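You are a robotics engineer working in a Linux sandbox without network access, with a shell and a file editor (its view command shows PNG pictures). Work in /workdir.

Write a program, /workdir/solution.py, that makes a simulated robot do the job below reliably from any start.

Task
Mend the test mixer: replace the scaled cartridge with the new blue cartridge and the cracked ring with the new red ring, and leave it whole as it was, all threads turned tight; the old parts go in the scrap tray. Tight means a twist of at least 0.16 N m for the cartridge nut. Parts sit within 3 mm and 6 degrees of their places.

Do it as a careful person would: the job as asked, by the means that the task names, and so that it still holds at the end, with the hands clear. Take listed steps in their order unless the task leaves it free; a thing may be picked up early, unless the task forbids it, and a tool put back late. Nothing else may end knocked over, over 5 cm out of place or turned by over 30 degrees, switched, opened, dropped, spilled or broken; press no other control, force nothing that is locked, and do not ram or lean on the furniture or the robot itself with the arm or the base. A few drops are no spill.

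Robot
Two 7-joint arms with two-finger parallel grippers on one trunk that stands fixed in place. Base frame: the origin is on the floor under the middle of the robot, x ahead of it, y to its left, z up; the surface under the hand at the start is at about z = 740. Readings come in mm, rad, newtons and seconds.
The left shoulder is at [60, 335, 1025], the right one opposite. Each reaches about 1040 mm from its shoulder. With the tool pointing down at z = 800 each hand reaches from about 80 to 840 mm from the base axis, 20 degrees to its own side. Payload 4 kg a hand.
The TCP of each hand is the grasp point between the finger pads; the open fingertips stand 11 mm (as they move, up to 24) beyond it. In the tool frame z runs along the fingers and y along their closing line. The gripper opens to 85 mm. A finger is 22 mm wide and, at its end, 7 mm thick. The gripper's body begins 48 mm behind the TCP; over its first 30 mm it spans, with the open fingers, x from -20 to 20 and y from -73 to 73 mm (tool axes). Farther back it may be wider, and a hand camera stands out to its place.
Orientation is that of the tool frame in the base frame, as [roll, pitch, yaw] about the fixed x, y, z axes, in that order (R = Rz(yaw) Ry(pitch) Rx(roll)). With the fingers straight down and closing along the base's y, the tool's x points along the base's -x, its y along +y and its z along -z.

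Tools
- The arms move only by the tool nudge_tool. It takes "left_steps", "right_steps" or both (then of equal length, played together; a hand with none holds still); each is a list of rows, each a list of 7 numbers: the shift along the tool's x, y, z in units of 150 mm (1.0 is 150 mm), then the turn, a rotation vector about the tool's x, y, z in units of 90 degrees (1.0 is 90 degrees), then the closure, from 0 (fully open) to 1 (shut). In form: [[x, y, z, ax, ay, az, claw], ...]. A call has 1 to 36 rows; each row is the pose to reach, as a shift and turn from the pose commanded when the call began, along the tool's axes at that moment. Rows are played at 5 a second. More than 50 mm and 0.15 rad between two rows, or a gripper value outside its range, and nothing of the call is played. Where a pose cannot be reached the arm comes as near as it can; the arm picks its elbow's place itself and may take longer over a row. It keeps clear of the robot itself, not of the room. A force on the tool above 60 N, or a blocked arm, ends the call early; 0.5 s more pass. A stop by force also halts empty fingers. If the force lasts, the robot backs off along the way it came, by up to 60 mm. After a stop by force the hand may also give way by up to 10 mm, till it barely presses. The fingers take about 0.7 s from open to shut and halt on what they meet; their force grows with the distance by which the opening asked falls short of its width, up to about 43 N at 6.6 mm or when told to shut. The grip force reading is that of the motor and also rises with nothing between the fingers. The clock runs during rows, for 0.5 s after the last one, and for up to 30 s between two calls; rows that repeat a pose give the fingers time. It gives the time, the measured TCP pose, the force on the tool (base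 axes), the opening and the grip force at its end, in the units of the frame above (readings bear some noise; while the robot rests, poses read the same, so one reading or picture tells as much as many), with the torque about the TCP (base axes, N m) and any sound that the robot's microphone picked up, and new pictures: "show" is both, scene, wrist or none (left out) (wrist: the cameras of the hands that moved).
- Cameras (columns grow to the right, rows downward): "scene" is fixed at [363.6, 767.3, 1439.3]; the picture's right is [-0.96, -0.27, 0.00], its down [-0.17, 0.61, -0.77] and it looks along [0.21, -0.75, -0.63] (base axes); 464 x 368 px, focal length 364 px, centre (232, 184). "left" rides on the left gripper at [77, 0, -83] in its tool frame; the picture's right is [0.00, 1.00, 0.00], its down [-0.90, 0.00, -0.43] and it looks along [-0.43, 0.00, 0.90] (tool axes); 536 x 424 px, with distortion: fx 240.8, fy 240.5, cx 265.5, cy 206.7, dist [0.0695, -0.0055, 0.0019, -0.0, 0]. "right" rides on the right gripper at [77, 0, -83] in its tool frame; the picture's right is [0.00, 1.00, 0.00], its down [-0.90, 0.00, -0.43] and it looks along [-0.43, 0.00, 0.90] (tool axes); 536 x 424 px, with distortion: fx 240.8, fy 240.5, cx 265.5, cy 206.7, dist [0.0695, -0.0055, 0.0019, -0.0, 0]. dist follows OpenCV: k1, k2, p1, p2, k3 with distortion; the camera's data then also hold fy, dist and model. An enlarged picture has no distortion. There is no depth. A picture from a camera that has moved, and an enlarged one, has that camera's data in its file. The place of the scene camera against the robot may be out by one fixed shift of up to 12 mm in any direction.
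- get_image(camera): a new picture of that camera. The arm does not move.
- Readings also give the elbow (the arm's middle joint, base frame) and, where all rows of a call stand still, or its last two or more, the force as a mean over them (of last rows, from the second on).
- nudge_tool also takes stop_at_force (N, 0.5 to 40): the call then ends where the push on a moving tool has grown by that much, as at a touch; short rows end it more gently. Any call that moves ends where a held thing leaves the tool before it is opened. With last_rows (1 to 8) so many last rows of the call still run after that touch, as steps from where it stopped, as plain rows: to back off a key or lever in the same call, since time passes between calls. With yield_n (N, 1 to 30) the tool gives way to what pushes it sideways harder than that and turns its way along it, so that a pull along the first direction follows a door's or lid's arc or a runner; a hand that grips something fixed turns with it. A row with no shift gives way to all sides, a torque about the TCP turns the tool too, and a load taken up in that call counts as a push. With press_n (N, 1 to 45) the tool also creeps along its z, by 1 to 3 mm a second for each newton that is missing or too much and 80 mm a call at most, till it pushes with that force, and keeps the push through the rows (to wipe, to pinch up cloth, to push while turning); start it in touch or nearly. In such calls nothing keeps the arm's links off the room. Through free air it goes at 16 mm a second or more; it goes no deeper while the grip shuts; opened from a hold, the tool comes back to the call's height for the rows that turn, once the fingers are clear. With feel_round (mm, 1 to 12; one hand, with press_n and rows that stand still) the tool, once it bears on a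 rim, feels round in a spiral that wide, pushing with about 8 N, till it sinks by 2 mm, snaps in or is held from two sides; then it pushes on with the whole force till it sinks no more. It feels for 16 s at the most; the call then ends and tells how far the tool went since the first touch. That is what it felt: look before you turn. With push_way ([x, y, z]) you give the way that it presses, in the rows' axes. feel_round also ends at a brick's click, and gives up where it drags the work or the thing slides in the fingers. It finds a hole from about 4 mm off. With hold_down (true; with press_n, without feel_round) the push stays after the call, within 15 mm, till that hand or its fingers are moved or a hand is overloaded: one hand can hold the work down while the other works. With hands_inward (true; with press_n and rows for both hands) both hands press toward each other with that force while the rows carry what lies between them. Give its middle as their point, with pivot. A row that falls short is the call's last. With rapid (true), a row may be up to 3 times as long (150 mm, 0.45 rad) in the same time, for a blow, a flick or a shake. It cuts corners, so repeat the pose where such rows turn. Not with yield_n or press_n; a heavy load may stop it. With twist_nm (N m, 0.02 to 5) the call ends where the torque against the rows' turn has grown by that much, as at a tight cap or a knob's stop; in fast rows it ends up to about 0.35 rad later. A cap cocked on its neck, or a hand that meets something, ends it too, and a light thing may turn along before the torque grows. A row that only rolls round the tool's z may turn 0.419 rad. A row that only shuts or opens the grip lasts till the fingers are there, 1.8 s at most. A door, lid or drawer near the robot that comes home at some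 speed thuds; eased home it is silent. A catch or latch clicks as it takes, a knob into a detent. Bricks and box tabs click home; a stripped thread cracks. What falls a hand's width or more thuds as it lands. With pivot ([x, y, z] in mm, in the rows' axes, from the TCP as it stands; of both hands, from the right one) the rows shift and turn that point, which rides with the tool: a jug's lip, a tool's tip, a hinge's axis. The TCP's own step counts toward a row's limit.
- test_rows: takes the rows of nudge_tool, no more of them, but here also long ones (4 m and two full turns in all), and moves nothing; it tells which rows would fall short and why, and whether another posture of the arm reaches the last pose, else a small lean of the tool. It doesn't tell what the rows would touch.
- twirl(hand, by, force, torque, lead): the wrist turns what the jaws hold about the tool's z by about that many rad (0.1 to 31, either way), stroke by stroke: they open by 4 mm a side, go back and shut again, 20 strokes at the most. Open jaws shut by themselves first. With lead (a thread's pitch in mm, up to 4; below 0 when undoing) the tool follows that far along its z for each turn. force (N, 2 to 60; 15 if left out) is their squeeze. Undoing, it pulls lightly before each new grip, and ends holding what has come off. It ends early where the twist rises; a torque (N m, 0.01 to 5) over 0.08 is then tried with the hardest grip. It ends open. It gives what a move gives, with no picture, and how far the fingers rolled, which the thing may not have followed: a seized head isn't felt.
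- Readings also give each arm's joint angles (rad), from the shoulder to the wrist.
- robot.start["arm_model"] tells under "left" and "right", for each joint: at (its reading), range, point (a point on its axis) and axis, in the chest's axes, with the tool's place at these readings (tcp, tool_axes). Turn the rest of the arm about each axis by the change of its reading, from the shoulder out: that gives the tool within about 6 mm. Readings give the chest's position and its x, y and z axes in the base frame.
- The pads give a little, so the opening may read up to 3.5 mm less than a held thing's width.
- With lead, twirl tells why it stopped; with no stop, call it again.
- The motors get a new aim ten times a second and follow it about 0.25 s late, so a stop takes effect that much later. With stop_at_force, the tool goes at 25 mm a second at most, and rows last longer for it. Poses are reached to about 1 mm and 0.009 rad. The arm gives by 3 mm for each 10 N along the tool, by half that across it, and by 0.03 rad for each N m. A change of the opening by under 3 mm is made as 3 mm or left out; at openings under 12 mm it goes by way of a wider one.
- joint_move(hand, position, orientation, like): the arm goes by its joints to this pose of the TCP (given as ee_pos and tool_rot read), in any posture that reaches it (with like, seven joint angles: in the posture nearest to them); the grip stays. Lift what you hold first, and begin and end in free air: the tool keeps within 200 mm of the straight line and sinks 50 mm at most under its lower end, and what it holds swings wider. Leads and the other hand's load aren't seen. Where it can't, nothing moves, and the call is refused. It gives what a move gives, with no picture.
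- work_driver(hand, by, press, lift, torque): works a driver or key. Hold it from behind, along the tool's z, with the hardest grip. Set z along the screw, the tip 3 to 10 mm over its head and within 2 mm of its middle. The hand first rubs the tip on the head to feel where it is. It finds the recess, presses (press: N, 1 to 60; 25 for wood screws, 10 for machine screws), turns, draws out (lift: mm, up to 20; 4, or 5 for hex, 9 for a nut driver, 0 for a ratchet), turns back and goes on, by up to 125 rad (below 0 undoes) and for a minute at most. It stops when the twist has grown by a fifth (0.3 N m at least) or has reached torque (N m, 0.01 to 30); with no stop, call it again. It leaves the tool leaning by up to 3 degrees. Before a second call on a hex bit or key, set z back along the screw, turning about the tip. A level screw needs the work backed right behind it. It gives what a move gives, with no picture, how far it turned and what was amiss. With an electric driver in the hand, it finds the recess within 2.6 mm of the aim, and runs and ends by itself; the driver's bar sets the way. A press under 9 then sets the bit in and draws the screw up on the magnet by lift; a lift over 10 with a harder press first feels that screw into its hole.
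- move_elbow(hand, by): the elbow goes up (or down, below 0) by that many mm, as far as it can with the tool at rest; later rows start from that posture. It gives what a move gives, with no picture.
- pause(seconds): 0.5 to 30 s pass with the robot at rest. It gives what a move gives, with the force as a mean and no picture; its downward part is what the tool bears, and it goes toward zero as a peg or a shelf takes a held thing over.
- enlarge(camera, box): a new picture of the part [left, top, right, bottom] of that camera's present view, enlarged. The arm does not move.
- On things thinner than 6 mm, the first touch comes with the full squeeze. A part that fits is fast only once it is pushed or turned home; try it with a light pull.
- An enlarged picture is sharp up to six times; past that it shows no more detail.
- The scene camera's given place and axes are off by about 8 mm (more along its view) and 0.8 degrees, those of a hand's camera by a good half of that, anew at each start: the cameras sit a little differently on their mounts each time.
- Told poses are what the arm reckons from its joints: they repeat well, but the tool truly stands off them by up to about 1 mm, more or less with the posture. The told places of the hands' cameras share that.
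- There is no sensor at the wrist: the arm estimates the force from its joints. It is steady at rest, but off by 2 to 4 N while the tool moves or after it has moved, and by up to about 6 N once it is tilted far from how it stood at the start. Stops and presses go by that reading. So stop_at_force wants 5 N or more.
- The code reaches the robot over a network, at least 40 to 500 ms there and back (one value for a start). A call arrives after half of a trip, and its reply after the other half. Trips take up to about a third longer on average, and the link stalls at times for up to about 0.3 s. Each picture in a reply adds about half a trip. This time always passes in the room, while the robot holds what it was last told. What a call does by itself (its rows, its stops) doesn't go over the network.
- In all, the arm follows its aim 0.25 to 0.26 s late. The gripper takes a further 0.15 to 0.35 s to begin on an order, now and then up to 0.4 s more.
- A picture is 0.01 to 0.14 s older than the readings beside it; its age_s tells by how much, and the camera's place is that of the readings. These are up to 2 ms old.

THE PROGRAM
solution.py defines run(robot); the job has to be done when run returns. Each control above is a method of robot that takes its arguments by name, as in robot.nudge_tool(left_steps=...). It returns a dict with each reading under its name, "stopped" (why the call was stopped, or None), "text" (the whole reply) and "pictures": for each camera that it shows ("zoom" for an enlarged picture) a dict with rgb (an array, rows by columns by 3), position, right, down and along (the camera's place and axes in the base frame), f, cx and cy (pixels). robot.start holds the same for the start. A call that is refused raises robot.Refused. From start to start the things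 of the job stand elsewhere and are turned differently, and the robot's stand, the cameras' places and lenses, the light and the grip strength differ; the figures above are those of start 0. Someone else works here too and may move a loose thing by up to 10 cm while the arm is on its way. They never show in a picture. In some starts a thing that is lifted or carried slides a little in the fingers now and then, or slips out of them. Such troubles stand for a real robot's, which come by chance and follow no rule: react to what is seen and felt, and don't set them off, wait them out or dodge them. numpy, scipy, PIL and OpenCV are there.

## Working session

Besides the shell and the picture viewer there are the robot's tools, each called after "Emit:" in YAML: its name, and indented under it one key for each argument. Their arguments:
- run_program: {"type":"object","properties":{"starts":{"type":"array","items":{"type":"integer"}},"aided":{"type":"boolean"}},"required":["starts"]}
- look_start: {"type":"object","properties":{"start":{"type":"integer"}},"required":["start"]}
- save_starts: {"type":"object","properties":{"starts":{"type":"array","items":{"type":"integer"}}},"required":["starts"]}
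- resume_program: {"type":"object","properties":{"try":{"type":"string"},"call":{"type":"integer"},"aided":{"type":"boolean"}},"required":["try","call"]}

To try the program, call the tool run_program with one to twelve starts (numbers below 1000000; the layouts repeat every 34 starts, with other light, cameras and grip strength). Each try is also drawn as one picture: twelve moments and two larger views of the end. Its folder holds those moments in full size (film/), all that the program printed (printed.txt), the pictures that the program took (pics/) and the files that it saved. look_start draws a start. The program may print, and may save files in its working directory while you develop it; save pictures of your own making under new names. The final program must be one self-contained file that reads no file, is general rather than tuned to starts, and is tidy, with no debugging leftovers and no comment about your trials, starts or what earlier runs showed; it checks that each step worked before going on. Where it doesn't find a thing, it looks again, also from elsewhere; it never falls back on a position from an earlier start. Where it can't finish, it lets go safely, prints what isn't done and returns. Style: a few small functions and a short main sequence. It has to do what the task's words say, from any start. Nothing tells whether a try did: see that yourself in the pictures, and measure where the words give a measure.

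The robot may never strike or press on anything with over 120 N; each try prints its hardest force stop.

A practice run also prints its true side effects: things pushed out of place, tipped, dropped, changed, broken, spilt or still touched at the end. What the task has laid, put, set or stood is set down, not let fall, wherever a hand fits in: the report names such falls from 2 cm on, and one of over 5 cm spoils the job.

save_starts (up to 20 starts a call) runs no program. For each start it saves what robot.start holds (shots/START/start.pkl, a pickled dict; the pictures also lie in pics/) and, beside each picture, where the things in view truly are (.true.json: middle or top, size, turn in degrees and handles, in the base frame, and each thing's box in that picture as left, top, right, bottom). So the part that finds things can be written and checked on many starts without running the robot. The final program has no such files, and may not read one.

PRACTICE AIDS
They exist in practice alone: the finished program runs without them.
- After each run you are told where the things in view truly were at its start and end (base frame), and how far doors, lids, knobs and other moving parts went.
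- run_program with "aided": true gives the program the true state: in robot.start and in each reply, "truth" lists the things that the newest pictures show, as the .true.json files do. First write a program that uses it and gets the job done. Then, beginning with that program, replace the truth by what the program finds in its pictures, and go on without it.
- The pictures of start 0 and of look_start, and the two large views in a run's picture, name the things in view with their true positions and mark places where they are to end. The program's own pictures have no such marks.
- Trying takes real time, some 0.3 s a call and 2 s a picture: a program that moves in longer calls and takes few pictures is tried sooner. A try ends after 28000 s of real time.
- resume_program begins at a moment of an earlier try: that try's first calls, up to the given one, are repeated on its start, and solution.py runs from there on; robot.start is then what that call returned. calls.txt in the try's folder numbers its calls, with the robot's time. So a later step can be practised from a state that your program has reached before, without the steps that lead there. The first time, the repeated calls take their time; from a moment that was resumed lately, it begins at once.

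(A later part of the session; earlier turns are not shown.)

```bash
cd /workdir; for s in 11 17; do n=$(grep -n "TOSSED lever" runs/019_start$s/log.txt | cut -d: -f1); sed -n "$((n+2)),$((n+48))p" runs/019_start$s/log.txt | cut -c1-215; echo; done
```

```text
[ 51   86.4]     pause r  {'seconds': 1} p [ 712.8 -170.3  974.9] F [ 0.5 -0.1 -1.4] Tz -0.04 w 85.1 j [ 0.1  1.1 -1.   0.4  0.9  1.8  2.2] 
[ 51   86.4] search lever
[ 52   88.0]     nudge r 5  p [ 741.7 -162.6 1060.2] F [-1.  -0.1  1.2] Tz 0.00 w 85.1 j [ 0.1  1.  -1.   0.3  0.9  1.7  2.6] 
[ 53   88.0] pick_out right right lever
[ 54   88.0]   see 24 r lever  score 0.71 (0.71 0.71 0.71 0.71 0.71 0.71) p [ 687.99 -310.46  763.53] axis [-0. -0. -1.] yaw 45.0 moved [ 0.49 -0.46 -0.67] ERR [-24.05 -24.51  -0.57] true tilt/yaw [180. -44.] 0.8s
[ 55   88.0]   see 25 r lever  score 0.71 (0.71 0.71 0.71 0.71 0.71 0.71) p [ 688.   -310.51  763.38] axis [-0. -0. -1.] yaw 45.0 moved [-2.    1.99 -0.82] ERR [-24.05 -24.57  -0.72] true tilt/yaw [180. -44.] 0.8s
[ 56   88.0]   see 26 lever nothing 0
[ 56   88.0] lay_aside lever
[ 56   88.0]   plan lever NONE
[ 56   88.0]   plan lever right lean 2.15 rolls 2.38 1.57 [ 679.78 -318.72  760.04] [411.08  28.53 826.2 ] 0.8s
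[ 56   88.0] take lever
[ 56   88.0]   plan lever right lean 2.15 rolls 2.38 1.57 [ 679.78 -318.72  760.04] [411.08  28.53 826.2 ] 0.8s
[ 57  104.2]     nudge r 20  p [ 679.7 -319.1  887.7] F [-0.5 -1.3  2.2] Tz -0.02 w 72.3 j [-1.   1.2 -1.2  1.8  0.4  0.2  1. ] 
[ 58  105.4]     nudge r 3  p [ 679.7 -318.6  826.9] F [ 0.5 -0.9  3.7] Tz 0.09 w 72.3 j [-1.   1.3 -1.1  1.8  0.4  0.1  1. ] 
[ 59  105.4]   see 27 r lever  score 0.75 (0.76 0.75) p [ 688.46 -310.26  764.79] axis [-0. -0. -1.] yaw 46.3 moved [0.46 0.25 1.4 ] ERR [-23.54 -24.28   0.69] true tilt/yaw [180. -44.] 0.3s
[ 60  107.4]     nudge r 4  p [ 681.2 -318.1  788.2] F [-0.4  0.3  2.7] Tz -0.09 w 72.3 j [-1.   1.4 -1.1  1.7  0.5  0.1  1. ] 
[ 61  108.5]     nudge r 2  p [ 680.1 -318.3  788.4] F [-0.6 -0.6  2.1] Tz -0.10 w 72.3 j [-1.   1.4 -1.1  1.7  0.5  0.1  1. ] 
[ 62  111.3]     nudge r 11 {'stop_at_force': 7.0} p [ 680.2 -318.6  761.1] F [-0.9 -1.   1.6] Tz -0.03 w 72.3 j [-1.   1.4 -1.   1.7  0.5  0.1  1.1] 
[ 63  113.4]     nudge r 2  p [ 680.1 -318.5  761.3] F [-1.1 -1.1  1.7] Tz -0.04 w 52.0 j [-1.   1.4 -1.   1.7  0.5  0.1  1.1] 
[ 64  115.2]     nudge r 6  p [ 680.  -318.   801.4] F [-0.9 -1.7  0.7] Tz -0.03 w 52.0 j [-1.   1.3 -1.1  1.7  0.4  0.1  1. ] 
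[ 64  115.2] bring_over right
[ 65  117.1]     nudge r 6  p [ 680.2 -319.2  981.5] F [-0.2 -0.7  0.7] Tz 0.05 w 52.0 j [-1.   1.  -1.3  1.7  0.3  0.4  0.9] 
[ 66  122.9]     nudge r 21  p [410.3  28.2 980.4] F [-0.2  0.6 -1.6] Tz -0.02 w 52.0 j [1.6 0.9 0.6 1.4 0.6 1.4 1. ] 
[ 67  124.3]     nudge r 4  p [410.5  27.6 897.5] F [-1.7  1.  -2.4] Tz -0.02 w 52.0 j [1.6 1.  0.6 1.4 0.6 1.3 0.9] 
[ 68  124.3]   see 28 r lever  score 0.71 (0.75 0.71) p [414.76  24.34 887.1 ] axis [ 0.63 -0.64  0.44] yaw -41.2 moved [ 1.98 -1.6   1.51] ERR [-11.56   9.62  30.38] true tilt/yaw [60. 47.] 0.3s
[ 68  124.3] set_down right
[ 69  131.8]     nudge r 31 {'stop_at_force': 7.0} p [408.8  30.  816.6] F [-1.1  1.   1. ] Tz -0.07 w 52.0 j [1.6 1.2 0.5 1.4 0.5 1.3 0.8] 
[ 69  131.8] swing_down right
[ 70  133.0]     nudge r 3  p [399.   39.5 817.5] F [0.2 0.3 1.3] Tz -0.02 w 52.0 j [1.6 1.1 0.5 1.4 0.5 1.2 0.9] 
[ 71  134.2]     nudge r 3  p [392.8  46.  807. ] F [-0.1  0.2  0. ] Tz 0.06 w 51.5 j [1.5 1.  0.4 1.5 0.4 1.1 0.9] 
[ 72  135.5]     nudge r 3  p [388.6  50.2 795.3] F [ 0.2 -0.3 -0.2] Tz 0.12 w 51.2 j [1.4 0.9 0.3 1.5 0.4 0.9 1. ] 
[ 73  136.7]     nudge r 3  p [385.4  52.3 781.1] F [-1.4 -0.1 -0.6] Tz 0.08 w 50.9 j [1.2 0.8 0.2 1.6 0.3 0.8 1.1] 
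[ 74  138.0]     nudge r 3  p [386.1  52.9 773.5] F [-5.1 -3.  15. ] Tz 0.01 w 50.9 j [1.  0.8 0.1 1.6 0.2 0.7 1.3] 
[ 75  139.0]     nudge r 2  p [387.   53.5 771.5] F [-5.  -4.2 24.6] Tz 0.08 w 50.9 j [1.  0.8 0.1 1.6 0.2 0.7 1.3] 
[ 75  139.0] let_go right lever
[ 76  140.8]     nudge r 2  p [386.9  53.5 769.6] F [-1.2  0.4 -0.1] Tz 0.07 w 66.4 j [1.  0.8 0.1 1.6 0.2 0.7 1.3] 
[ 77  142.5]     nudge r 5  p [385.1  53.1 804.7] F [-0.8  0.8 -1. ] Tz -0.06 w 66.4 j [1.  0.7 0.1 1.6 0.2 0.8 1.3] 
[ 78  143.6]     nudge r 2  p [387.5  53.  817.5] F [-0.7 -0.2 -1. ] Tz 0.01 w 66.4 j [1.  0.7 0.1 1.6 0.2 0.8 1.3] 
[ 79  143.6]   see 29 r lever  score 0.69 (0.70 0.69) p [393.6   48.14 740.15] axis [-0. -0.  1.] yaw -52.3 moved [ 4.67 -1.59  0.15] ERR [0.88 0.22 0.15] true tilt/yaw [ 0. 36.] 0.4s
[ 79  143.6] take blue cartridge
[ 79  143.6]   plan blue cartridge right lean -0.00 rolls 0.40 0.50 [ 515.26 -135.65  778.45] [ 380.  -120.   779.2] 0.2s
[ 80  145.5]     nudge r 2  p [387.2  52.7 837.6] F [-0.5  1.  -1.2] Tz -0.04 w 55.7 j [1.  0.7 0.1 1.6 0.2 0.9 1.3] 
[ 81  147.7]     nudge r 8  p [ 514.9 -135.8  855.7] F [-0.9  0.3 -0.4] Tz 0.00 w 55.7 j [ 0.2  0.7 -0.3  1.6  0.2  0.9  2.6] 
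[ 82  147.7]   see 30 r blue cartridge  score 0.73 (0.73 0.73) p [ 513.41 -140.16  740.69] axis [-0. -0.  1.] yaw 3.5 moved [-1.97 -4.65  1.44] ERR [ 0.41 -0.16  0.69] true tilt/yaw [   0. -122.] 0.5s
[ 83  149.8]     nudge r 4  p [ 512.5 -140.2  820.1] F [0.1 1.1 0.1] Tz -0.03 w 55.7 j [ 0.2  0.7 -0.2  1.7  0.2  0.8  2.6] 
[ 84  150.8]     nudge r 2  p [ 512.6 -140.1  820.4] F [0.1 1.1 0.1] Tz -0.02 w 55.7 j [ 0.2  0.7 -0.2  1.7  0.2  0.8  2.6] 
[ 85  154.9]     nudge r 17 {'stop_at_force': 7.0} p [ 513.3 -140.1  780.1] F [-0.6 -0.5 -0.5] Tz 0.08 w 55.7 j [ 0.3  0.8 -0.2  1.7  0.2  0.7  2.6] 

[ 54  113.9]     pause r  {'seconds': 1} p [595.  -52.  974.8] F [ 0.3  0.9 -1.2] Tz 0.04 w 85.3 j [ 0.1  0.9 -1.   0.9  0.8  1.6  2. ] 
[ 54  113.9] search lever
[ 55  116.0]     nudge r 5  p [ 622.   -37.6 1060.1] F [ 0.3  0.1 -0.8] Tz 0.03 w 85.3 j [ 0.3  1.  -1.   0.4  0.8  1.9  2.6] 
[ 56  116.0] pick_out right right lever
[ 57  116.0]   see 27 r lever ASKEW score 0.67 (0.73 0.30) p [703.38 -94.04 744.37] axis [ 0.02 -0.44  0.9 ] yaw -24.0 moved [-1.26  9.9   4.07] ERR [-36.35  11.62   0.22] true tilt/yaw [26. 61.] 0.4s
[ 58  116.0]   see 28 r lever  score 0.28 (0.28 0.21 0.25 0.23 0.30 0.28) p [575.24 -64.25 786.63] axis [-0. -0. -1.] yaw 2.0 moved [2.74 0.75 1.74] ERR [-164.8    46.74   19.53] true tilt/yaw [26. 61.] 0.8s
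[ 59  116.0]   see 29 lever nothing 0
[ 59  116.0] lay_aside lever
[ 59  116.0] take lever
[ 59  116.0]   plan lever right lean -0.24 rolls 4.29 0.82 [ 701.7  -103.51  768.59] [ 402.77 -221.5   765.87] 1.1s
[ 60  133.4]     nudge r 22  p [677.  -83.3 980.1] F [ 0.3 -0.2 -1. ] Tz 0.13 w 72.4 j [ 0.   0.9 -0.7  0.9  0.4  1.3 -0.1] 
[ 61  136.6]     nudge r 11  p [ 701.  -103.4  943.4] F [ 0.5  0.1 -2.1] Tz 0.33 w 72.4 j [ 0.   0.9 -0.5  1.   0.2  1.1 -1.2] 
[ 62  138.4]     nudge r 4  p [ 701.5 -104.   835.7] F [ 0.4  0.6 -1. ] Tz 0.21 w 72.4 j [-0.   1.  -0.5  1.1  0.2  0.9 -1.2] 
[ 63  138.4]   see 30 r lever  score 0.78 (0.77 0.78) p [707.3  -89.53 748.77] axis [ 0.01 -0.44  0.9 ] yaw -24.6 moved [3.91 4.52 4.41] ERR [-32.54  16.14   4.63] true tilt/yaw [26. 61.] 0.4s
[ 63  138.4]   plan lever right lean -0.00 rolls 1.12 0.82 [ 707.62 -100.04  770.18] [ 400.   -220.    763.85] 1.1s
[ 64  142.2]     nudge r 2  p [ 702.  -103.8  848.7] F [ 0.6  0.4 -1.2] Tz 0.11 w 72.4 j [-0.   1.  -0.5  1.1  0.2  0.9 -1.2] 
[ 65  147.7]     nudge r 22  p [ 707.  -100.5  848.5] F [ 0.9  0.9 -2.2] Tz 0.08 w 72.4 j [-0.2  1.3 -1.2  0.9  0.7  1.2  1.5] 
[ 66  149.5]     nudge r 4  p [ 707.5 -100.5  848.7] F [ 1.1 -0.6 -1.5] Tz 0.25 w 72.4 j [-0.2  1.3 -1.3  0.9  0.8  1.3  1.8] 
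[ 67  150.9]     nudge r 2  p [ 707.9 -100.1  837.5] F [ 0.9  0.3 -1.6] Tz 0.25 w 72.4 j [-0.2  1.3 -1.2  0.9  0.8  1.3  1.8] 
[ 68  150.9]   see 31 r lever  score 0.70 (0.70 0.70) p [709.11 -92.72 746.92] axis [ 0.02 -0.45  0.89] yaw -24.4 moved [ 1.81 -3.2  -1.85] ERR [-30.67  12.82   2.72] true tilt/yaw [26. 61.] 0.5s
[ 69  153.9]     nudge r 4  p [ 709.4 -103.3  795.3] F [ 0.5  0.1 -0.6] Tz 0.17 w 72.4 j [-0.2  1.4 -1.2  0.9  0.8  1.2  1.9] 
[ 70  157.1]     nudge r 11 {'stop_at_force': 7.0} p [ 709.6 -103.3  769. ] F [1.  0.9 0.8] Tz 0.14 w 72.4 j [-0.2  1.4 -1.2  0.9  0.8  1.2  1.9] 
[ 71  159.4]     nudge r 2  p [ 710.3 -105.   770.7] F [ 0.2 -2.   3.3] Tz 0.08 w 51.5 j [-0.2  1.4 -1.2  0.9  0.8  1.2  1.9] 
[ 72  161.7]     nudge r 6  p [ 709.7 -103.4  808.3] F [ 2.  -0.8 -2.6] Tz 0.07 w 51.5 j [-0.2  1.4 -1.2  0.9  0.8  1.2  1.8] 
[ 72  161.7] bring_over right
[ 73  163.4]     nudge r 3  p [ 709.3 -103.2  853.1] F [ 2.1  0.4 -2.5] Tz 0.08 w 51.5 j [-0.2  1.3 -1.2  0.8  0.8  1.3  1.8] 
[ 74  166.4]     nudge r 10  p [ 401.1 -221.4  852.9] F [ 0.4  0.8 -2.8] Tz -0.04 w 51.5 j [-0.5  0.8 -1.2  2.1  0.9  1.   1.4] 
[ 75  167.8]     nudge r 2  p [ 400.4 -220.2  839.1] F [ 0.6 -0.7 -2.3] Tz 0.08 w 51.5 j [-0.5  0.8 -1.2  2.1  1.   1.   1.4] 
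[ 76  167.8]   see 32 r lever  score 0.74 (0.75 0.74) p [ 401.75 -221.09  813.34] axis [ 0.01 -0.    1.  ] yaw -9.6 moved [ 1.85 -1.27  1.02] ERR [ 3.73 -3.08 -1.66] true tilt/yaw [ 1. 80.] 0.4s
[ 76  167.8] set_down right
[ 77  176.1]     nudge r 30 {'stop_at_force': 7.0} p [ 399.4 -219.8  763.4] F [ 0.4  0.7 -1.7] Tz 0.12 w 51.5 j [-0.3  0.9 -1.   2.2  1.2  0.8  1.1] STOP stopped in row 30 (right hand): the force on the tool changed
[ 77  176.1] let_go right lever
[ 78  178.1]     nudge r 2  p [ 399.2 -219.8  763.4] F [ 0.3  0.6 -0.5] Tz 0.12 w 66.2 j [-0.3  0.9 -1.   2.2  1.2  0.8  1.1] 
[ 79  180.1]     nudge r 5  p [ 398.6 -219.3  810.6] F [ 0.4 -0.3 -1. ] Tz -0.18 w 66.2 j [-0.4  0.8 -1.1  2.1  1.1  0.9  1.3] 
[ 80  180.1]   see 33 r lever  score 0.68 (0.69 0.68) p [ 399.11 -219.68  737.4 ] axis [ 0.01 -0.01  1.  ] yaw -9.8 moved [-0.89  0.32 -2.6 ] ERR [ 2.98 -2.26 -2.6 ] true tilt/yaw [ 0. 79.] 0.4s
[ 80  180.1] take blue cartridge
[ 80  180.1]   plan blue cartridge right lean -0.00 rolls 0.54 0.63 [446.37 -63.58 780.54] [360.   20.  779.2] 0.3s
[ 81  183.0]     nudge r 2  p [ 398.1 -219.3  839. ] F [ 0.7 -0.5 -1.5] Tz -0.03 w 55.1 j [-0.5  0.8 -1.2  2.1  1.   1.   1.3] 
[ 82  185.4]     nudge r 7  p [446.8 -63.3 856.8] F [ 0.3  0.3 -1.1] Tz 0.14 w 55.1 j [-0.1  1.  -1.2  1.7  1.   1.2  1.8] 
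[ 83  185.4]   see 34 r blue cartridge  score 0.71 (0.73 0.71) p [446.74 -65.02 738.97] axis [0.01 0.   1.  ] yaw 6.7 moved [ 0.39 -1.45 -2.38] ERR [-0.26 -1.02 -1.03] true tilt/yaw [  0. 104.] 0.5s
[ 84  188.4]     nudge r 4  p [446.2 -65.  817.9] F [ 0.4  1.4 -1.1] Tz 0.11 w 55.1 j [-0.   1.  -1.2  1.7  1.   1.2  1.8] 
[ 85  189.8]     nudge r 2  p [446.4 -64.9 818.2] F [ 0.4  1.4 -1. ] Tz 0.11 w 55.1 j [-0.   1.  -1.2  1.7  1.   1.2  1.8] 
[ 86  194.3]     nudge r 17 {'stop_at_force': 7.0} p [447.3 -64.4 778.1] F [ 0.1  0.7 -0.5] Tz 0.01 w 55.1 j [-0.   1.1 -1.1  1.7  1.1  1.1  1.7] 
[ 87  196.3]     nudge r 2  p [447.4 -64.4 778.4] F [ 0.2  0.9 -0.2] Tz 0.01 w 34.6 j [-0.   1.1 -1.1  1.7  1.1  1.1  1.7] 
[ 88  198.5]     nudge r 6  p [447.5 -64.7 817.9] F [ 0.6  0.1 -2.8] Tz 0.02 w 34.6 j [-0.   1.  -1.2  1.7  1.1  1.2  1.8] 
[ 89  200.1]     nudge r 3  p [446.8 -64.9 861.6] F [ 0.8 -0.3 -2.9] Tz -0.04 w 34.6 j [-0.1  1.  -1.2  1.7  1.   1.2  1.8] 
[ 90  202.9]     nudge r 9  p [ 605.6 -170.7  900.2] F [ 0.1  1.4 -1.5] Tz 0.04 w 34.6 j [ 0.2  0.8 -0.8  1.7  1.5  1.4  1. ] 
```

```bash
cd /workdir && for r in 015_start8 016_start0 017_start9; do n=$(grep -n "TROUBLE the blue cartridge slipped" runs/$r/log.txt | head -1 | cut -d: -f1); sed -n "$((n-5)),$((n))p" runs/$r/log.txt | cut -c1-190; echo; done; for s in 6 10; do n=$(grep -n "TOSSED lever" runs/019_start$s/log.txt | cut -d: -f1); sed -n "$((n+2)),$((n+14))p" runs/019_start$s/log.txt | grep -v nudge| cut -c1-215; echo; done; for s in 9 4; do n=$(grep -n "TOSSED shroud" runs/019_start$s/log.txt | cut -d: -f1); sed -n "$((n+2)),$((n+60))p" runs/019_start$s/log.txt | cut -c1-215 | head -$((s==9?14:60)); echo; done
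```

```text
[282  554.9]     nudge r 2  p [ 678.7 -101.   889.6] F [ 0.9 -0.4  0. ] Tz 0.00 w 34.5 j7 2.24 
[283  556.5]     nudge r 4  p [ 678.4 -101.2  910.1] F [ 1.3 -0.2 -1.9] Tz -0.03 w 34.5 j7 2.26 
[283  556.5] bring_over right
[284  557.8]     nudge r 2  p [ 678.8 -101.3  914.1] F [ 1.1 -1.1 -0.8] Tz -0.18 w 34.5 j7 2.26 
[285  560.3]     nudge r 10  p [ 572.8 -403.3  914.9] F [-0.6 -0.2 -1.9] Tz -0.03 w 6.4 j7 1.92 STOP stopped in row 9 (right hand): the held thing left the tool; the commanded pose is now th
[285  560.3] TROUBLE the blue cartridge slipped out of the fingers

[171  320.1]     nudge r 2  p [ 759.9 -127.5  823.3] F [-0.2  0.   0.1] Tz -0.14 w 55.2 j7 2.39 
[172  324.3]     nudge r 17 {'stop_at_force': 7.0} p [ 759.2 -127.3  782.2] F [ 0.1 -0.9  1.6] Tz 0.08 w 55.2 j7 2.36 
[173  324.3]   see 47 r blue cartridge OK score 0.68 col 0.68 p [ 759.8  -127.76  741.71] tilt [-0.07  0.06] yaw 12.0 moved [-0.3   0.32 -0.67] ERR [-0.2   0.24  1.71] true tilt/yaw [  0. 12
[174  326.8]     nudge r 2  p [ 759.2 -127.3  782.4] F [ 0.  -0.5  1.6] Tz 0.08 w 34.3 j7 2.36 
[175  328.9]     nudge r 6  p [ 758.9 -127.6  822.9] F [ 0.6 -1.6  0.1] Tz 0.04 w 8.9 j7 2.38 STOP stopped in row 6 (right hand): the held thing left the tool; the commanded pose is now the 
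[175  328.9] TROUBLE the blue cartridge slipped out of the fingers

[ 45   69.3]     nudge r 4  p [ 523.1 -323.1  820.2] F [ 0.8 -1.   2.9] Tz 0.00 w 55.1 j7 1.75 
[ 46   73.1]     nudge r 16 {'stop_at_force': 7.0} p [ 522.5 -323.4  780.9] F [ 0.7 -0.1  2.2] Tz 0.13 w 55.1 j7 1.71 
[ 47   73.1]   see 24 r blue cartridge  score 0.72 (0.71 0.72) p [ 522.77 -322.9   740.92] axis [-0.01 -0.    1.  ] yaw 6.7 moved [-0.62  0.05 -0.39] ERR [-1.23  0.1   0.92] true tilt/yaw [ 
[ 48   75.2]     nudge r 2  p [ 522.8 -323.5  781.3] F [ 0.5 -0.5  4.6] Tz 0.13 w 34.5 j7 1.71 
[ 49   77.2]     nudge r 6  p [ 523.1 -323.5  821.1] F [ 1.3 -0.8 -1. ] Tz -0.01 w 8.7 j7 1.76 STOP stopped in row 6 (right hand): the held thing left the tool; the commanded pose is now the
[ 49   77.2] TROUBLE the blue cartridge slipped out of the fingers

[ 54   99.6]     pause r  {'seconds': 1} p [ 597.3 -114.5  974.8] F [-0.2 -1.1 -0.4] Tz 0.03 w 85.1 j [-0.   0.9 -1.1  1.   0.8  1.6  1.9] 
[ 54   99.6] search lever
[ 56  101.5] pick_out right right lever
[ 57  101.5]   see 27 r lever  score 0.69 (0.71 0.69 0.71 0.69 0.71 0.69) p [ 658.74 -251.31  765.52] axis [ 0.01 -0.01 -1.  ] yaw -39.0 moved [-1.26 -1.31  1.32] ERR [-25.17  20.63   1.42] true tilt/yaw [ 180. -129
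[ 58  101.5]   see 28 lever nothing 0
[ 58  101.5] lay_aside lever
[ 58  101.5]   plan lever NONE
[ 58  101.5]   plan lever NONE
[ 58  101.5]   plan lever NONE
[ 58  101.5] take lever
[ 58  101.5]   plan lever NONE
[ 58  101.5] TROUBLE no hand can take the lever where it has to go

[ 54   89.3]     pause r  {'seconds': 1} p [ 621.1 -106.6  975.3] F [-0.8 -0.1 -0.4] Tz -0.05 w 85.3 j [ 0.   1.  -1.2  0.9  0.9  1.6  1.9] 
[ 54   89.3] search lever
[ 56   91.0] pick_out right right lever
[ 57   91.0]   see 27 r lever  score 0.72 (0.73 0.72 0.73 0.72 0.73 0.72) p [ 645.06 -173.18  764.81] axis [ 0.   -0.01 -1.  ] yaw -35.6 moved [0.06 1.82 0.61] ERR [-28.9   18.75   0.71] true tilt/yaw [ 180. -126.] 
[ 58   91.0]   see 28 lever nothing 0
[ 58   91.0] lay_aside lever
[ 58   91.0]   plan lever NONE
[ 58   91.0]   plan lever NONE
[ 58   91.0]   plan lever NONE
[ 58   91.0] take lever
[ 58   91.0]   plan lever NONE
[ 58   91.0] TROUBLE no hand can take the lever where it has to go

[ 98  175.4]     pause r  {'seconds': 1} p [ 611.8 -106.6  974.6] F [ 1.  -0.7 -0.6] Tz 0.09 w 85.3 j [ 0.   0.9 -1.   1.   0.7  1.6  2. ] 
[ 98  175.4] search shroud
[ 99  176.9]     nudge r 5  p [ 639.8  -95.  1059.3] F [ 0.1 -0.7  0.3] Tz -0.03 w 85.3 j [ 0.2  1.  -1.   0.5  0.8  1.9  2.5] 
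[100  176.9] pick_out right right shroud
[101  176.9]   see 37 r shroud ASKEW score 0.60 (0.66 0.43 0.48 0.41 0.54 0.42) p [556.3  -92.19 796.83] axis [ 1.   -0.01 -0.01] yaw -98.3 moved [0.85 0.31 9.21] ERR [-26.71 153.66  30.47] true tilt/yaw [180.  94.]
[102  176.9]   see 38 r shroud ASKEW score 0.58 (0.49 0.40 0.47 0.35 0.64 0.35) p [584.47 -10.15 792.14] axis [-0.02 -1.   -0.08] yaw 159.4 moved [11.97 -2.2   4.51] ERR [-25.04 209.94  23.94] true tilt/yaw [180.  9
[103  176.9]   see 39 r shroud ASKEW score 0.54 (0.33 0.31 0.60 0.33 0.33 0.31) p [ 870.78 -147.7   778.72] axis [-0.22 -0.97 -0.05] yaw 1.6 moved [-8.08  3.58 10.72] ERR [256.04  72.97  11.48] true tilt/yaw [180.  
[104  176.9]   see 40 r shroud  score 0.21 (0.00 0.00 0.00 0.00 0.00 0.21) p [623.55 -50.3  886.22] axis [-0. -0.  1.] yaw -177.5 moved [-6.84 -0.18 -3.41] ERR [ 14.54 195.7  146.22] true tilt/yaw [180.  94.] 1.3s
[104  176.9] lay_aside shroud
[104  176.9]   plan shroud NONE
[104  176.9]   plan shroud NONE
[104  176.9]   plan shroud NONE
[104  176.9] take shroud
[104  176.9]   plan shroud NONE

[ 95  161.9]     pause r  {'seconds': 1} p [ 445.2 -227.5  899.4] F [ 1.3  2.6 -1.9] Tz -0.03 w 85.1 j [ 0.2  0.5 -0.7  2.5  1.7  1.   0.3] 
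[ 95  161.9] search shroud
[ 96  165.0]     nudge r 8  p [ 501.1 -229.2 1060.6] F [-0.2 -0.4 -0.9] Tz 0.09 w 85.1 j [-0.5  0.6 -1.3  1.4  0.6  1.6  2.2] 
[ 97  165.0] pick_out right right shroud
[ 98  165.0]   see 44 r shroud  score 0.33 (0.39 0.33 0.23 0.18 0.38 0.25) p [ 902.92 -160.63  771.09] axis [-0.1  1.   0. ] yaw 28.2 moved [-5.94 -1.92  3.09] ERR [551.44  60.25   5.12] true tilt/yaw [ 180. -104.] 
[ 99  165.0]   see 45 r shroud ASKEW score 0.81 (0.87 0.76 0.69 0.63 0.27 0.23) p [ 349.02 -193.73  788.07] axis [-0.1   0.03 -0.99] yaw 176.7 moved [-3.48  1.27 -3.93] ERR [-2.71  2.02 -3.78] true tilt/yaw [ 180. -
[100  165.0]   see 46 r shroud ASKEW score 0.45 (0.51 0.25 0.33 0.22 0.30 0.19) p [ 647.97 -138.83  783.57] axis [0.   0.98 0.2 ] yaw 44.8 moved [-2.03  0.72 -3.36] ERR [299.09  81.67  22.67] true tilt/yaw [ 180. -1
[100  165.0] lay_aside shroud
[100  165.0]   plan shroud NONE
[100  165.0]   plan shroud right lean -2.80 rolls 1.05 2.89 [ 344.08 -190.95  776.49] [435.5  188.41 772.42] 0.4s
[100  165.0] take shroud
[100  165.0]   plan shroud right lean -2.80 rolls 1.05 2.89 [ 344.08 -190.95  776.49] [435.5  188.41 772.42] 0.4s
[101  174.8]     nudge r 8  p [ 343.8 -191.3  834.7] F [ 0.6  0.7 -1.3] Tz 0.17 w 76.4 j [ 0.2  0.4 -0.6  2.3  0.9  0.6  1.1] 
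[102  174.8]   see 47 r shroud ASKEW score 0.61 (0.67 0.37) p [ 349.31 -194.8   790.87] axis [-0.  0. -1.] yaw 175.2 moved [ 0.29 -1.08  2.8 ] ERR [ 0.27  0.31 -1.13] true tilt/yaw [ 180. -104.] 0.4s
[102  174.8]   plan shroud right lean -2.80 rolls 1.33 2.89 [ 346.44 -191.37  778.77] [435.5  188.41 772.42] 0.4s
[103  177.4]     nudge r 4  p [ 346.2 -190.6  836.7] F [ 1.   1.4 -0.9] Tz -0.11 w 76.4 j [ 0.4  0.5 -0.5  2.3  0.9  0.7  0.7] 
[104  177.4]   see 48 r shroud  score 0.65 (0.65 0.65) p [ 349.05 -194.87  791.09] axis [ 0.  0. -1.] yaw 175.3 moved [-0.25 -0.07  0.22] ERR [ 0.09  0.23 -0.91] true tilt/yaw [ 180. -104.] 0.4s
[105  179.2]     nudge r 3  p [ 346.  -191.2  817.7] F [ 0.8  0.5 -1.2] Tz 0.00 w 76.4 j [ 0.5  0.5 -0.4  2.3  0.9  0.7  0.6] 
[106  183.1]     nudge r 16 {'stop_at_force': 7.0} p [ 346.3 -191.2  779.1] F [ 1.2  1.6 -1.1] Tz 0.02 w 76.4 j [ 0.5  0.6 -0.3  2.3  1.1  0.6  0.4] 
[107  185.2]     nudge r 2  p [ 346.2 -191.2  779. ] F [ 1.   1.7 -0.9] Tz 0.02 w 55.2 j [ 0.5  0.6 -0.3  2.3  1.1  0.6  0.4] 
[108  187.1]     nudge r 6  p [ 345.9 -191.4  818.8] F [ 0.3  0.5 -3.8] Tz 0.12 w 55.2 j [ 0.5  0.5 -0.4  2.3  0.9  0.7  0.6] 
[108  187.1] bring_over right
[108  187.1] TROUBLE the shroud can't be brought to its place in this grip
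[109  189.0]     nudge r 6  p [ 345.9 -191.   858.5] F [-0.1  0.7 -2.3] Tz 0.13 w 55.2 j [ 0.4  0.4 -0.5  2.2  0.8  0.8  0.8] 
[109  189.0] bring_over right
[110  190.3]     nudge r 3  p [ 397.9 -135.5  857.8] F [-0.4  1.8 -1.8] Tz -0.06 w 55.2 j [ 0.5  0.6 -0.5  1.9  0.7  1.   0.7] 
[111  191.3]     nudge r 2  p [ 397.5 -136.5  852. ] F [ 0.4  1.7 -0.3] Tz 0.02 w 55.2 j [ 0.5  0.6 -0.4  1.9  0.7  0.9  0.7] 
[112  191.3]   see 49 r shroud  score 0.70 (0.71 0.70) p [ 399.33 -140.54  864.75] axis [ 0.01  0.   -1.  ] yaw 163.1 moved [-0.38 -0.05  0.64] ERR [ 0.47 -0.52 -0.24] true tilt/yaw [ 180. -115.] 0.4s
[112  191.3] set_down right
[113  198.6]     nudge r 30 {'stop_at_force': 7.0} p [ 397.8 -136.4  778.9] F [ 0.1  0.8 -0.8] Tz 0.07 w 55.2 j [ 0.5  0.7 -0.4  2.   0.9  0.8  0.6] STOP stopped in row 30 (right hand): the force on the tool changed
[113  198.6] let_go right shroud
[114  200.1]     nudge r 2  p [ 397.8 -136.4  778.9] F [ 0.4  0.6 -1.4] Tz 0.08 w 70.0 j [ 0.5  0.7 -0.4  2.   0.9  0.8  0.6] 
[115  201.7]     nudge r 5  p [ 398.1 -135.8  838.6] F [-0.8  1.8 -2.6] Tz 0.03 w 70.0 j [ 0.5  0.6 -0.4  2.   0.7  0.9  0.7] 
[116  201.7]   see 50 r shroud  score 0.68 (0.68 0.68) p [ 400.4  -140.33  790.86] axis [ 0.  0. -1.] yaw 163.1 moved [ 0.4  -0.33 -1.14] ERR [ 0.47 -0.3  -1.14] true tilt/yaw [ 180. -114.] 0.4s
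[116  201.7] lay_aside shroud
[116  201.7]   plan shroud NONE
[116  201.7]   plan shroud right lean 2.15 rolls 2.10 1.56 [ 400.08 -151.35  773.52] [ 459.52 -312.79  779.05] 0.4s
[116  201.7] take shroud
[116  201.7]   plan shroud right lean 2.15 rolls 2.10 1.56 [ 400.08 -151.35  773.52] [ 459.52 -312.79  779.05] 0.4s
[117  204.7]     nudge r 2  p [ 398.4 -135.5  844.1] F [ 0.5  1.6 -1.1] Tz 0.00 w 75.9 j [ 0.5  0.6 -0.4  1.9  0.7  0.9  0.7] 
[118  208.0]     nudge r 13  p [ 400.5 -151.5  844. ] F [ 0.6 -2.1  1.4] Tz 0.30 w 75.9 j [-1.   1.3 -1.2  2.2  0.3  0.4  1.4] 
[119  209.0]     nudge r 2  p [ 400.4 -151.3  831.6] F [ 0.6 -2.3  2.3] Tz 0.39 w 75.9 j [-1.   1.3 -1.2  2.2  0.3  0.3  1.4] 
[120  209.0]   see 51 r shroud  score 0.85 (0.88 0.85) p [ 399.76 -139.46  791.09] axis [ 0. -0. -1.] yaw 162.6 moved [-0.64  0.87  0.22] ERR [-0.17  0.52 -0.91] true tilt/yaw [ 180. -114.] 0.3s
[121  210.8]     nudge r 3  p [ 399.3 -150.5  812.8] F [ 0.7 -1.3  2.1] Tz 0.41 w 75.9 j [-1.   1.3 -1.1  2.2  0.4  0.3  1.4] 
[122  214.7]     nudge r 16 {'stop_at_force': 7.0} p [ 399.5 -150.2  774.2] F [ 0.3 -1.7  3. ] Tz 0.46 w 75.9 j [-0.9  1.4 -1.   2.2  0.4  0.3  1.5] 
[123  216.9]     nudge r 2  p [ 399.5 -150.2  774.2] F [ 0.5 -1.4  2.6] Tz 0.52 w 55.7 j [-0.9  1.4 -1.   2.2  0.4  0.3  1.5] 
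[124  218.7]     nudge r 6  p [ 399.2 -150.5  813.8] F [-0.5 -0.4  0.7] Tz 0.30 w 55.7 j [-1.   1.3 -1.1  2.2  0.4  0.3  1.4] 
[124  218.7] bring_over right
[124  218.7] TROUBLE the shroud can't be brought to its place in this grip
[125  220.6]     nudge r 6  p [ 399.3 -151.   854. ] F [ 1.1 -1.9  1.7] Tz 0.46 w 55.7 j [-1.   1.2 -1.2  2.2  0.3  0.4  1.4] 
[125  220.6] bring_over right
[126  221.7]     nudge r 2  p [ 400.2 -150.6  852.9] F [ 0.8 -1.6  1.4] Tz 0.40 w 55.7 j [-1.   1.3 -1.2  2.2  0.3  0.4  1.4] 
[127  222.8]     nudge r 2  p [ 399.8 -151.2  846.7] F [ 1.  -2.8  1.8] Tz 0.45 w 55.7 j [-1.   1.3 -1.2  2.2  0.3  0.4  1.4] 
[128  222.8]   see 52 r shroud ASKEW score 0.75 (0.81 0.75) p [ 400.02 -140.17  862.67] axis [ 0.    0.07 -1.  ] yaw 162.3 moved [ 0.13  0.37 -0.97] ERR [ 0.12  2.77 -2.26] true tilt/yaw [ 180. -113.] 0.3s
[128  222.8] set_down right
[129  230.1]     nudge r 31 {'stop_at_force': 7.0} p [ 400.6 -151.9  775.5] F [ 0.3 -1.9  2.1] Tz 0.40 w 55.7 j [-0.9  1.3 -1.   2.1  0.4  0.3  1.4] STOP stopped in row 31 (right hand): the force on the tool changed
[129  230.1] let_go right shroud
[130  231.6]     nudge r 2  p [ 400.7 -152.   775.6] F [ 1.3 -2.   2.3] Tz 0.43 w 70.8 j [-0.9  1.3 -1.   2.1  0.4  0.3  1.4] 
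[131  233.2]     nudge r 5  p [ 399.9 -152.   835.4] F [ 0.4 -1.8  2.3] Tz 0.38 w 70.8 j [-0.9  1.2 -1.2  2.2  0.4  0.4  1.4] 
```

```bash
cd /workdir && n=$(grep -n "TROUBLE the shroud slipped" runs/019_start4/log.txt | tail -1 | cut -d: -f1); sed -n "$((n-16)),$((n+12))p" runs/019_start4/log.txt | cut -c1-215; echo; for s in 4 5 6 9 10 11 17 18; do echo $s $(grep -o "j \[[^]]*\]" runs/019_start$s/log.txt | tr -d 'j[]' | awk '{if($6<m||NR==1)m=$6; a=$5<0?-$5:$5; if(a>M)M=a} END{print "min j6",m,"max|j5|",M}'); done;  n=$(grep -n "TOSSED shroud" runs/019_start11/log.txt | cut -d: -f1); sed -n "$((n+2)),\$p" runs/019_start11/log.txt | grep -v "nudge . [0-9] " | cut -c1-200
```

```text
[131  233.2]     nudge r 5  p [ 399.9 -152.   835.4] F [ 0.4 -1.8  2.3] Tz 0.38 w 70.8 j [-0.9  1.2 -1.2  2.2  0.4  0.4  1.4] 
[132  233.2]   see 53 r shroud  score 0.87 (0.87 0.87) p [ 400.66 -142.59  790.92] axis [-0.  0. -1.] yaw 164.5 moved [ 0.66 -2.59 -1.08] ERR [ 0.66  0.42 -2.08] true tilt/yaw [ 180. -111.] 0.3s
[132  233.2] lay_aside shroud
[132  233.2]   plan shroud NONE
[132  233.2]   plan shroud left lean 2.15 rolls 3.30 5.40 [ 392.92 -134.69  773.6 ] [398.72 147.11 779.05] 0.3s
[132  233.2] take shroud
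[132  233.2]   plan shroud left lean 2.15 rolls 3.30 5.40 [ 392.92 -134.69  773.6 ] [398.72 147.11 779.05] 0.3s
[133  236.0]     nudge r 2  p [ 399.9 -151.9  843.3] F [ 0.1 -1.3  1.2] Tz 0.23 w 70.8 j [-0.9  1.2 -1.2  2.2  0.3  0.4  1.4] 
[134  238.8]     nudge r 11  p [ 330.3 -428.6 1081.5] F [-0.5  0.4 -0.4] Tz 0.03 w 70.8 j [-1.6  0.5 -1.9  1.8  0.5  1.6  1.8] 
[135  244.3]     nudge l 19  p [ 390.6 -134.7  850. ] F [-3.1  0.1  1.4] Tz 0.20 w 76.4 j [ 0.6  0.9 -0.7  2.3 -0.5 -1.1  0.6] 
[136  245.3]     nudge l 2  p [ 393.2 -134.9  831.5] F [-3.1  0.9  1.9] Tz 0.18 w 76.4 j [ 0.6  0.9 -0.6  2.3 -0.5 -1.2  0.5] 
[137  245.3]   see 54 l shroud  score 0.70 (0.67 0.70) p [ 402.38 -142.9   790.96] axis [-0.  0. -1.] yaw 163.6 moved [ 1.72 -0.31  0.03] ERR [ 2.34  0.19 -2.04] true tilt/yaw [ 180. -111.] 0.3s
[138  247.2]     nudge l 3  p [ 394.7 -134.7  812.3] F [-2.3  0.   0.6] Tz 0.19 w 76.4 j [ 0.6  1.  -0.6  2.3 -0.4 -1.2  0.5] 
[139  251.0]     nudge l 16 {'stop_at_force': 7.0} p [ 395.5 -134.8  774.1] F [-2.8 -2.2  0.6] Tz 0.41 w 76.4 j [ 0.6  1.1 -0.6  2.2 -0.4 -1.3  0.5] 
[140  253.0]     nudge l 2  p [ 395.4 -134.8  774.3] F [-2.6 -2.3  0.4] Tz 0.42 w 55.7 j [ 0.6  1.1 -0.6  2.2 -0.4 -1.3  0.5] 
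[141  255.0]     nudge l 6  p [ 395.2 -134.6  814. ] F [-2.3 -1.2  1.7] Tz 0.16 w 44.8 j [ 0.6  1.  -0.6  2.3 -0.4 -1.2  0.5] STOP stopped in row 6 (left hand): the held thing left the tool; the commanded pose is no
[141  255.0] TROUBLE the shroud slipped out of the fingers
[142  256.7]     nudge l 2  p [ 395.2 -134.6  814.1] F [-2.6 -1.2  1.7] Tz 0.18 w 57.7 j [ 0.6  1.  -0.6  2.3 -0.4 -1.2  0.5] 
[142  256.7] search shroud
[143  257.8]     nudge l 2  p [ 395.2 -134.2  852.9] F [-2.1 -0.7  1.2] Tz 0.15 w 57.7 j [ 0.6  0.9 -0.6  2.3 -0.5 -1.1  0.6] 
[144  263.0]     nudge l 19  p [ 329.9  430.  1080.7] F [ 0.2 -0.6  0.9] Tz -0.04 w 57.7 j [-1.  -0.  -0.6  1.8 -0.   1.4  2.5] 
[145  266.1]     nudge r 12  p [ 427.8 -127.  1059.6] F [ 0.3 -0.2 -0.2] Tz 0.16 w 70.8 j [-0.3  0.7 -1.5  1.5  0.7  1.6  2.1] 
[146  266.1] pick_out right right shroud
[147  266.1]   see 56 r shroud  score 0.68 (0.72 0.68 0.62 0.56 0.23 0.27) p [ 402.23 -148.6   791.28] axis [ 0.01 -0.   -1.  ] yaw -180.0 moved [-0.27  1.4  -0.72] ERR [ 0.38  0.39 -0.72] true tilt/yaw [ 180. -110.
[148  266.1]   see 57 r shroud  score 0.67 (0.72 0.67 0.63 0.57 0.20 0.18) p [ 402.24 -148.53  791.18] axis [ 0.01 -0.   -1.  ] yaw 176.9 moved [ 2.24  3.97 -0.82] ERR [ 0.38  0.41 -0.82] true tilt/yaw [ 180. -110.]
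[149  266.1]   see 58 r shroud  score 0.57 (0.20 0.57 0.37 0.33 0.34 0.36) p [ 570.99 -125.42  786.98] axis [0.   1.   0.01] yaw 92.1 moved [3.49 1.63 0.05] ERR [169.02  49.58  21.34] true tilt/yaw [ 180. -110.] 0.8
[149  266.1] lay_aside shroud
[149  266.1]   plan shroud NONE
[149  266.1]   plan shroud right lean -2.35 rolls 1.04 1.58 [ 394.18 -143.91  775.96] [ 460.54 -309.26  777.39] 0.3s

4 min j6 -1.3 max|j5| 1.7
5 min j6 0. max|j5| 1.1
6 min j6 0. max|j5| 1.2
9 min j6 0. max|j5| 1.7
10 min j6 0.1 max|j5| 1.2
11 min j6 -0.5 max|j5| 1.1
17 min j6 -0.6 max|j5| 2.5
18 min j6 0.2 max|j5| 1.5
[121  228.9]     pause r  {'seconds': 1} p [ 711.6 -164.5  975. ] F [-0.3  0.3  0. ] Tz 0.05 w 85.1 j [ 0.2  1.1 -0.5  0.4  0.4  1.7  2.3] 
[121  228.9] search shroud
[123  230.5] pick_out right right shroud
[124  230.5]   see 38 r shroud ASKEW score 0.40 (0.46 0.39 0.43 0.36 0.34 0.32) p [ 714.33 -122.96  798.38] axis [-0.01 -1.    0.04] yaw -6.4 moved [-0.67 -0.01 10.45] ERR [-127.99   45.06   33.39] tr
[125  230.5]   see 39 r shroud ASKEW score 0.39 (0.35 0.30 0.45 0.36 0.28 0.34) p [ 671.38 -124.43  782.51] axis [-0.   -1.    0.07] yaw -161.2 moved [-6.12 -1.48 -5.43] ERR [-170.64   43.63   18.23] 
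[126  230.5]   see 40 r shroud  score 0.38 (0.36 0.37 0.39 0.28 0.32 0.38) p [915.93 -65.18 768.98] axis [-0.28  0.96  0.01] yaw 108.5 moved [-0.42 -1.47  0.98] ERR [ 66.54 153.74   3.25] true tilt/ya
[127  230.5]   see 41 r shroud  score 0.25 (0.00 0.00 0.00 0.00 0.00 0.25) p [ 680.37 -109.76  886.79] axis [ 0.01 -0.    1.  ] yaw -175.8 moved [-0.31 -9.8  -3.14] ERR [-161.48   84.2   146.79] true 
[129  238.1] pick_out right right shroud
[130  238.1]   see 43 r shroud  score 0.57 (0.42 0.33 0.61 0.57 0.36 0.22) p [ 715.33 -175.69  789.32] axis [0.   1.   0.01] yaw 85.9 moved [ 0.33 -1.14  1.39] ERR [-126.6    44.3    23.66] true tilt/
[131  238.1]   see 44 r shroud  score 0.57 (0.47 0.49 0.47 0.57 0.40 0.29) p [ 635.51 -175.38  787.77] axis [0.   1.   0.01] yaw 90.6 moved [-4.49 -0.83 -0.17] ERR [-206.39   44.62   22.02] true tilt/
[132  238.1]   see 45 r shroud ASKEW score 0.58 (0.44 0.50 0.64 0.57 0.48 0.50) p [ 634.45 -175.05  772.12] axis [0.   1.   0.02] yaw 177.2 moved [  4.45  -0.5  -15.81] ERR [-207.55   44.95    6.72] t
[133  238.1]   see 46 r shroud ASKEW score 0.20 (0.00 0.00 0.00 0.00 0.26 0.12) p [ 682.56 -108.58  869.11] axis [-0.11 -0.21  0.97] yaw 179.6 moved [  1.88  -8.62 -20.82] ERR [-162.42   80.08  128.38
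[133  238.1] lay_aside shroud
[133  238.1]   plan shroud NONE
[133  238.1]   plan shroud right lean -2.15 rolls 1.85 1.59 [ 633.55 -157.98  783.52] [ 540.61 -287.2   779.05] 0.3s
[133  238.1] take shroud
[133  238.1]   plan shroud right lean -2.15 rolls 1.85 1.59 [ 633.55 -157.98  783.52] [ 540.61 -287.2   779.05] 0.3s
[134  249.0]     nudge r 13  p [ 633.2 -158.3  901.2] F [-0.8 -1.2  2.4] Tz -0.15 w 76.5 j [-0.3  0.8 -0.6  1.4 -0.2  0.9  1.7] 
[136  250.2]   see 47 r shroud ASKEW score 0.47 (0.53 0.36) p [ 636.12 -166.86  797.28] axis [-0.    0.98 -0.2 ] yaw -161.4 moved [ 1.67  8.18 25.16] ERR [-205.98   52.63   26.19] true tilt/yaw [180. 
[136  250.2]   plan shroud right lean 2.35 rolls 5.28 1.56 [ 640.83 -150.28  802.22] [ 559.82 -330.73  777.39] 0.3s
[138  257.9]     nudge r 22  p [ 639.3 -151.5  959.2] F [-0.9 -0.2 -0.1] Tz -0.09 w 76.5 j [ 0.   1.  -0.   0.7 -0.6  1.7 -1.1] 
[141  261.4]   see 48 r shroud ASKEW score 0.20 (0.26 0.20) p [ 640.88 -170.4   777.51] axis [-0.01  1.   -0.03] yaw -155.7 moved [  4.76  -3.54 -19.77] ERR [-201.5    49.58   10.63] true tilt/yaw [18
[141  261.4] search shroud
[143  269.0]     nudge r 22  p [ 654.7 -154.8 1017.7] F [-0.2  0.  -1.6] Tz 0.02 w 76.5 j [ 0.1  1.  -0.2  0.5 -0.2  1.8  0.7] 
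[144  273.0]     nudge r 17  p [ 665.5 -158.4 1060.6] F [-0.7 -0.6 -1.5] Tz -0.04 w 76.5 j [ 0.2  0.9 -0.3  0.4  0.3  1.8  2.7] 
[145  273.0] pick_out right right shroud
[146  273.0]   see 50 r shroud ASKEW score 0.44 (0.50 0.38 0.28 0.31 0.38 0.44) p [ 632.18 -125.    775.09] axis [-0.   -1.    0.05] yaw -176.7 moved [  2.18  -2.05 -12.84] ERR [-209.92   43.04   10.4
[147  273.0]   see 51 r shroud ASKEW score 0.43 (0.49 0.38 0.22 0.31 0.20 0.23) p [ 631.78 -124.88  775.24] axis [-0.   -1.    0.05] yaw -177.7 moved [ -0.72  -1.93 -12.69] ERR [-210.32   43.15   10.4
[148  273.0]   see 52 r shroud  score 0.72 (0.72 0.72 0.52 0.41 0.31 0.24) p [ 841.58 -195.11  792.16] axis [ 0.  0. -1.] yaw 178.5 moved [ 4.08 -0.11  0.16] ERR [-0.4  -1.1   0.16] true tilt/yaw [180
[149  273.0]   see 53 r shroud  score 0.12 (0.00 0.00 0.00 0.00 0.00 0.12) p [669.4  -99.83 889.02] axis [0. 0. 1.] yaw -178.1 moved [-11.28   0.13  -0.92] ERR [-172.47   94.22  149.02] true tilt/yaw 
[149  273.0]   plan shroud right lean 2.15 rolls 3.08 1.56 [ 830.85 -197.68  774.83] [ 559.86 -332.78  779.05] 0.3s
[150  285.4]     nudge r 22  p [ 823.6 -196.7  950.1] F [-0.4 -0.4  1.7] Tz 0.11 w 76.5 j [ 0.   0.8 -0.2  1.5 -0.4 -0.1  0.7] 
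[153  287.9]   see 54 r shroud  score 0.78 (0.78 0.78) p [ 841.52 -194.21  792.82] axis [ 0.  0. -1.] yaw 179.6 moved [-0.06  0.89  0.66] ERR [-0.38 -0.18  0.82] true tilt/yaw [180. -14.] 0.3s
[155  293.5]     nudge r 16 {'stop_at_force': 7.0} p [ 830.8 -196.5  775.7] F [0.  0.  2.4] Tz 0.02 w 76.5 j [-0.1  1.2 -0.5  1.5 -0.2 -0.5  0.7] 
[157  297.5] bring_over right
[159  303.2]     nudge r 19  p [ 562.8 -332.7  866.9] F [ 0.8  1.3 -2.6] Tz 0.03 w 55.7 j [0.5 0.9 0.5 1.3 0.2 1.3 1.4] 
[161  304.2]   see 55 r shroud  score 0.77 (0.77 0.77) p [ 560.58 -317.38  840.28] axis [ 0.02 -1.   -0.04] yaw -73.1 moved [ 0.42 -1.53  0.65] ERR [ 1.07 -0.36 -0.72] true tilt/yaw [90.  1.] 0.4s
[161  304.2] set_down right
[162  311.6]     nudge r 31 {'stop_at_force': 7.0} p [ 562.2 -331.2  777.7] F [ 0.7  0.8 -1.1] Tz 0.04 w 55.7 j [0.6 1.1 0.5 1.3 0.1 1.2 1.3] STOP stopped in row 31 (right hand): the force on the tool
[162  311.6] let_go right shroud
[165  314.7]   see 56 r shroud  score 0.70 (0.71 0.70) p [ 558.91 -315.19  768.39] axis [ 0.01 -1.    0.01] yaw 101.0 moved [-0.62  0.26  0.39] ERR [ 0.12 -0.19  0.6 ] true tilt/yaw [90. -1.] 0.4s
[165  314.7]   plan shroud right lean 0.60 rolls 1.53 0.53 [ 559.18 -350.57  776.13] [ 475.11 -474.37  775.44] 0.4s
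[165  314.7] take shroud
[165  314.7]   plan shroud right lean 0.60 rolls 1.53 0.53 [ 559.18 -350.57  776.13] [ 475.11 -474.37  775.44] 0.4s
[167  320.7]     nudge r 14  p [ 559.4 -350.9  847.3] F [ 0.2 -0.6  1.2] Tz -0.08 w 76.8 j [-0.6  1.  -0.1  1.4 -0.7  1.4  2.4] 
[169  321.7]   see 57 r shroud  score 0.58 (0.53 0.58) p [ 558.52 -314.92  768.13] axis [ 0.01 -1.   -0.  ] yaw -148.3 moved [-0.39  0.27 -0.26] ERR [-0.25  0.08  0.07] true tilt/yaw [90. -1.] 0.3s
[171  327.4]     nudge r 16 {'stop_at_force': 7.0} p [ 559.2 -350.6  775.3] F [-0.1 -0.1  1.4] Tz 0.03 w 76.8 j [-0.6  1.1 -0.2  1.3 -0.7  1.3  2.5] 
[173  331.7] bring_over right
[175  336.6]     nudge r 15  p [ 554.7 -473.6  868.4] F [-0.3  1.7 -0.8] Tz -0.03 w 55.2 j [0.5 0.6 0.7 2.1 0.1 0.1 2.3] 
[177  337.7]   see 58 r shroud  score 0.62 (0.63 0.62) p [ 560.35 -480.32  812.4 ] axis [-0.   -0.01  1.  ] yaw 133.4 moved [0.4  0.07 0.65] ERR [0.35 0.68 1.4 ] true tilt/yaw [  1. -29.] 0.3s
[177  337.7] set_down right
[178  344.9]     nudge r 31 {'stop_at_force': 7.0} p [ 554.2 -474.1  775.5] F [-0.4  0.4  0.2] Tz 0.09 w 55.2 j [ 0.4  0.8  0.7  2.1  0.1 -0.2  2.2] STOP stopped in row 30 (right hand): the force on t
[178  344.9] let_go right shroud
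[181  348.1]   see 59 r shroud  score 0.66 (0.67 0.66) p [ 560.32 -480.18  740.6 ] axis [ 0. -0.  1.] yaw 137.0 moved [ 0.32 -0.18  0.6 ] ERR [0.32 0.82 0.6 ] true tilt/yaw [  0. -29.] 0.4s
[181  348.1] END errors [-3.54 -3.81  5.51 -0.13  0.01 -0.03] [ 2.47  2.97  2.97 -0.12 -0.12 -0.26] body [680.68 -99.96 851.93] real 647 s pics 59
```

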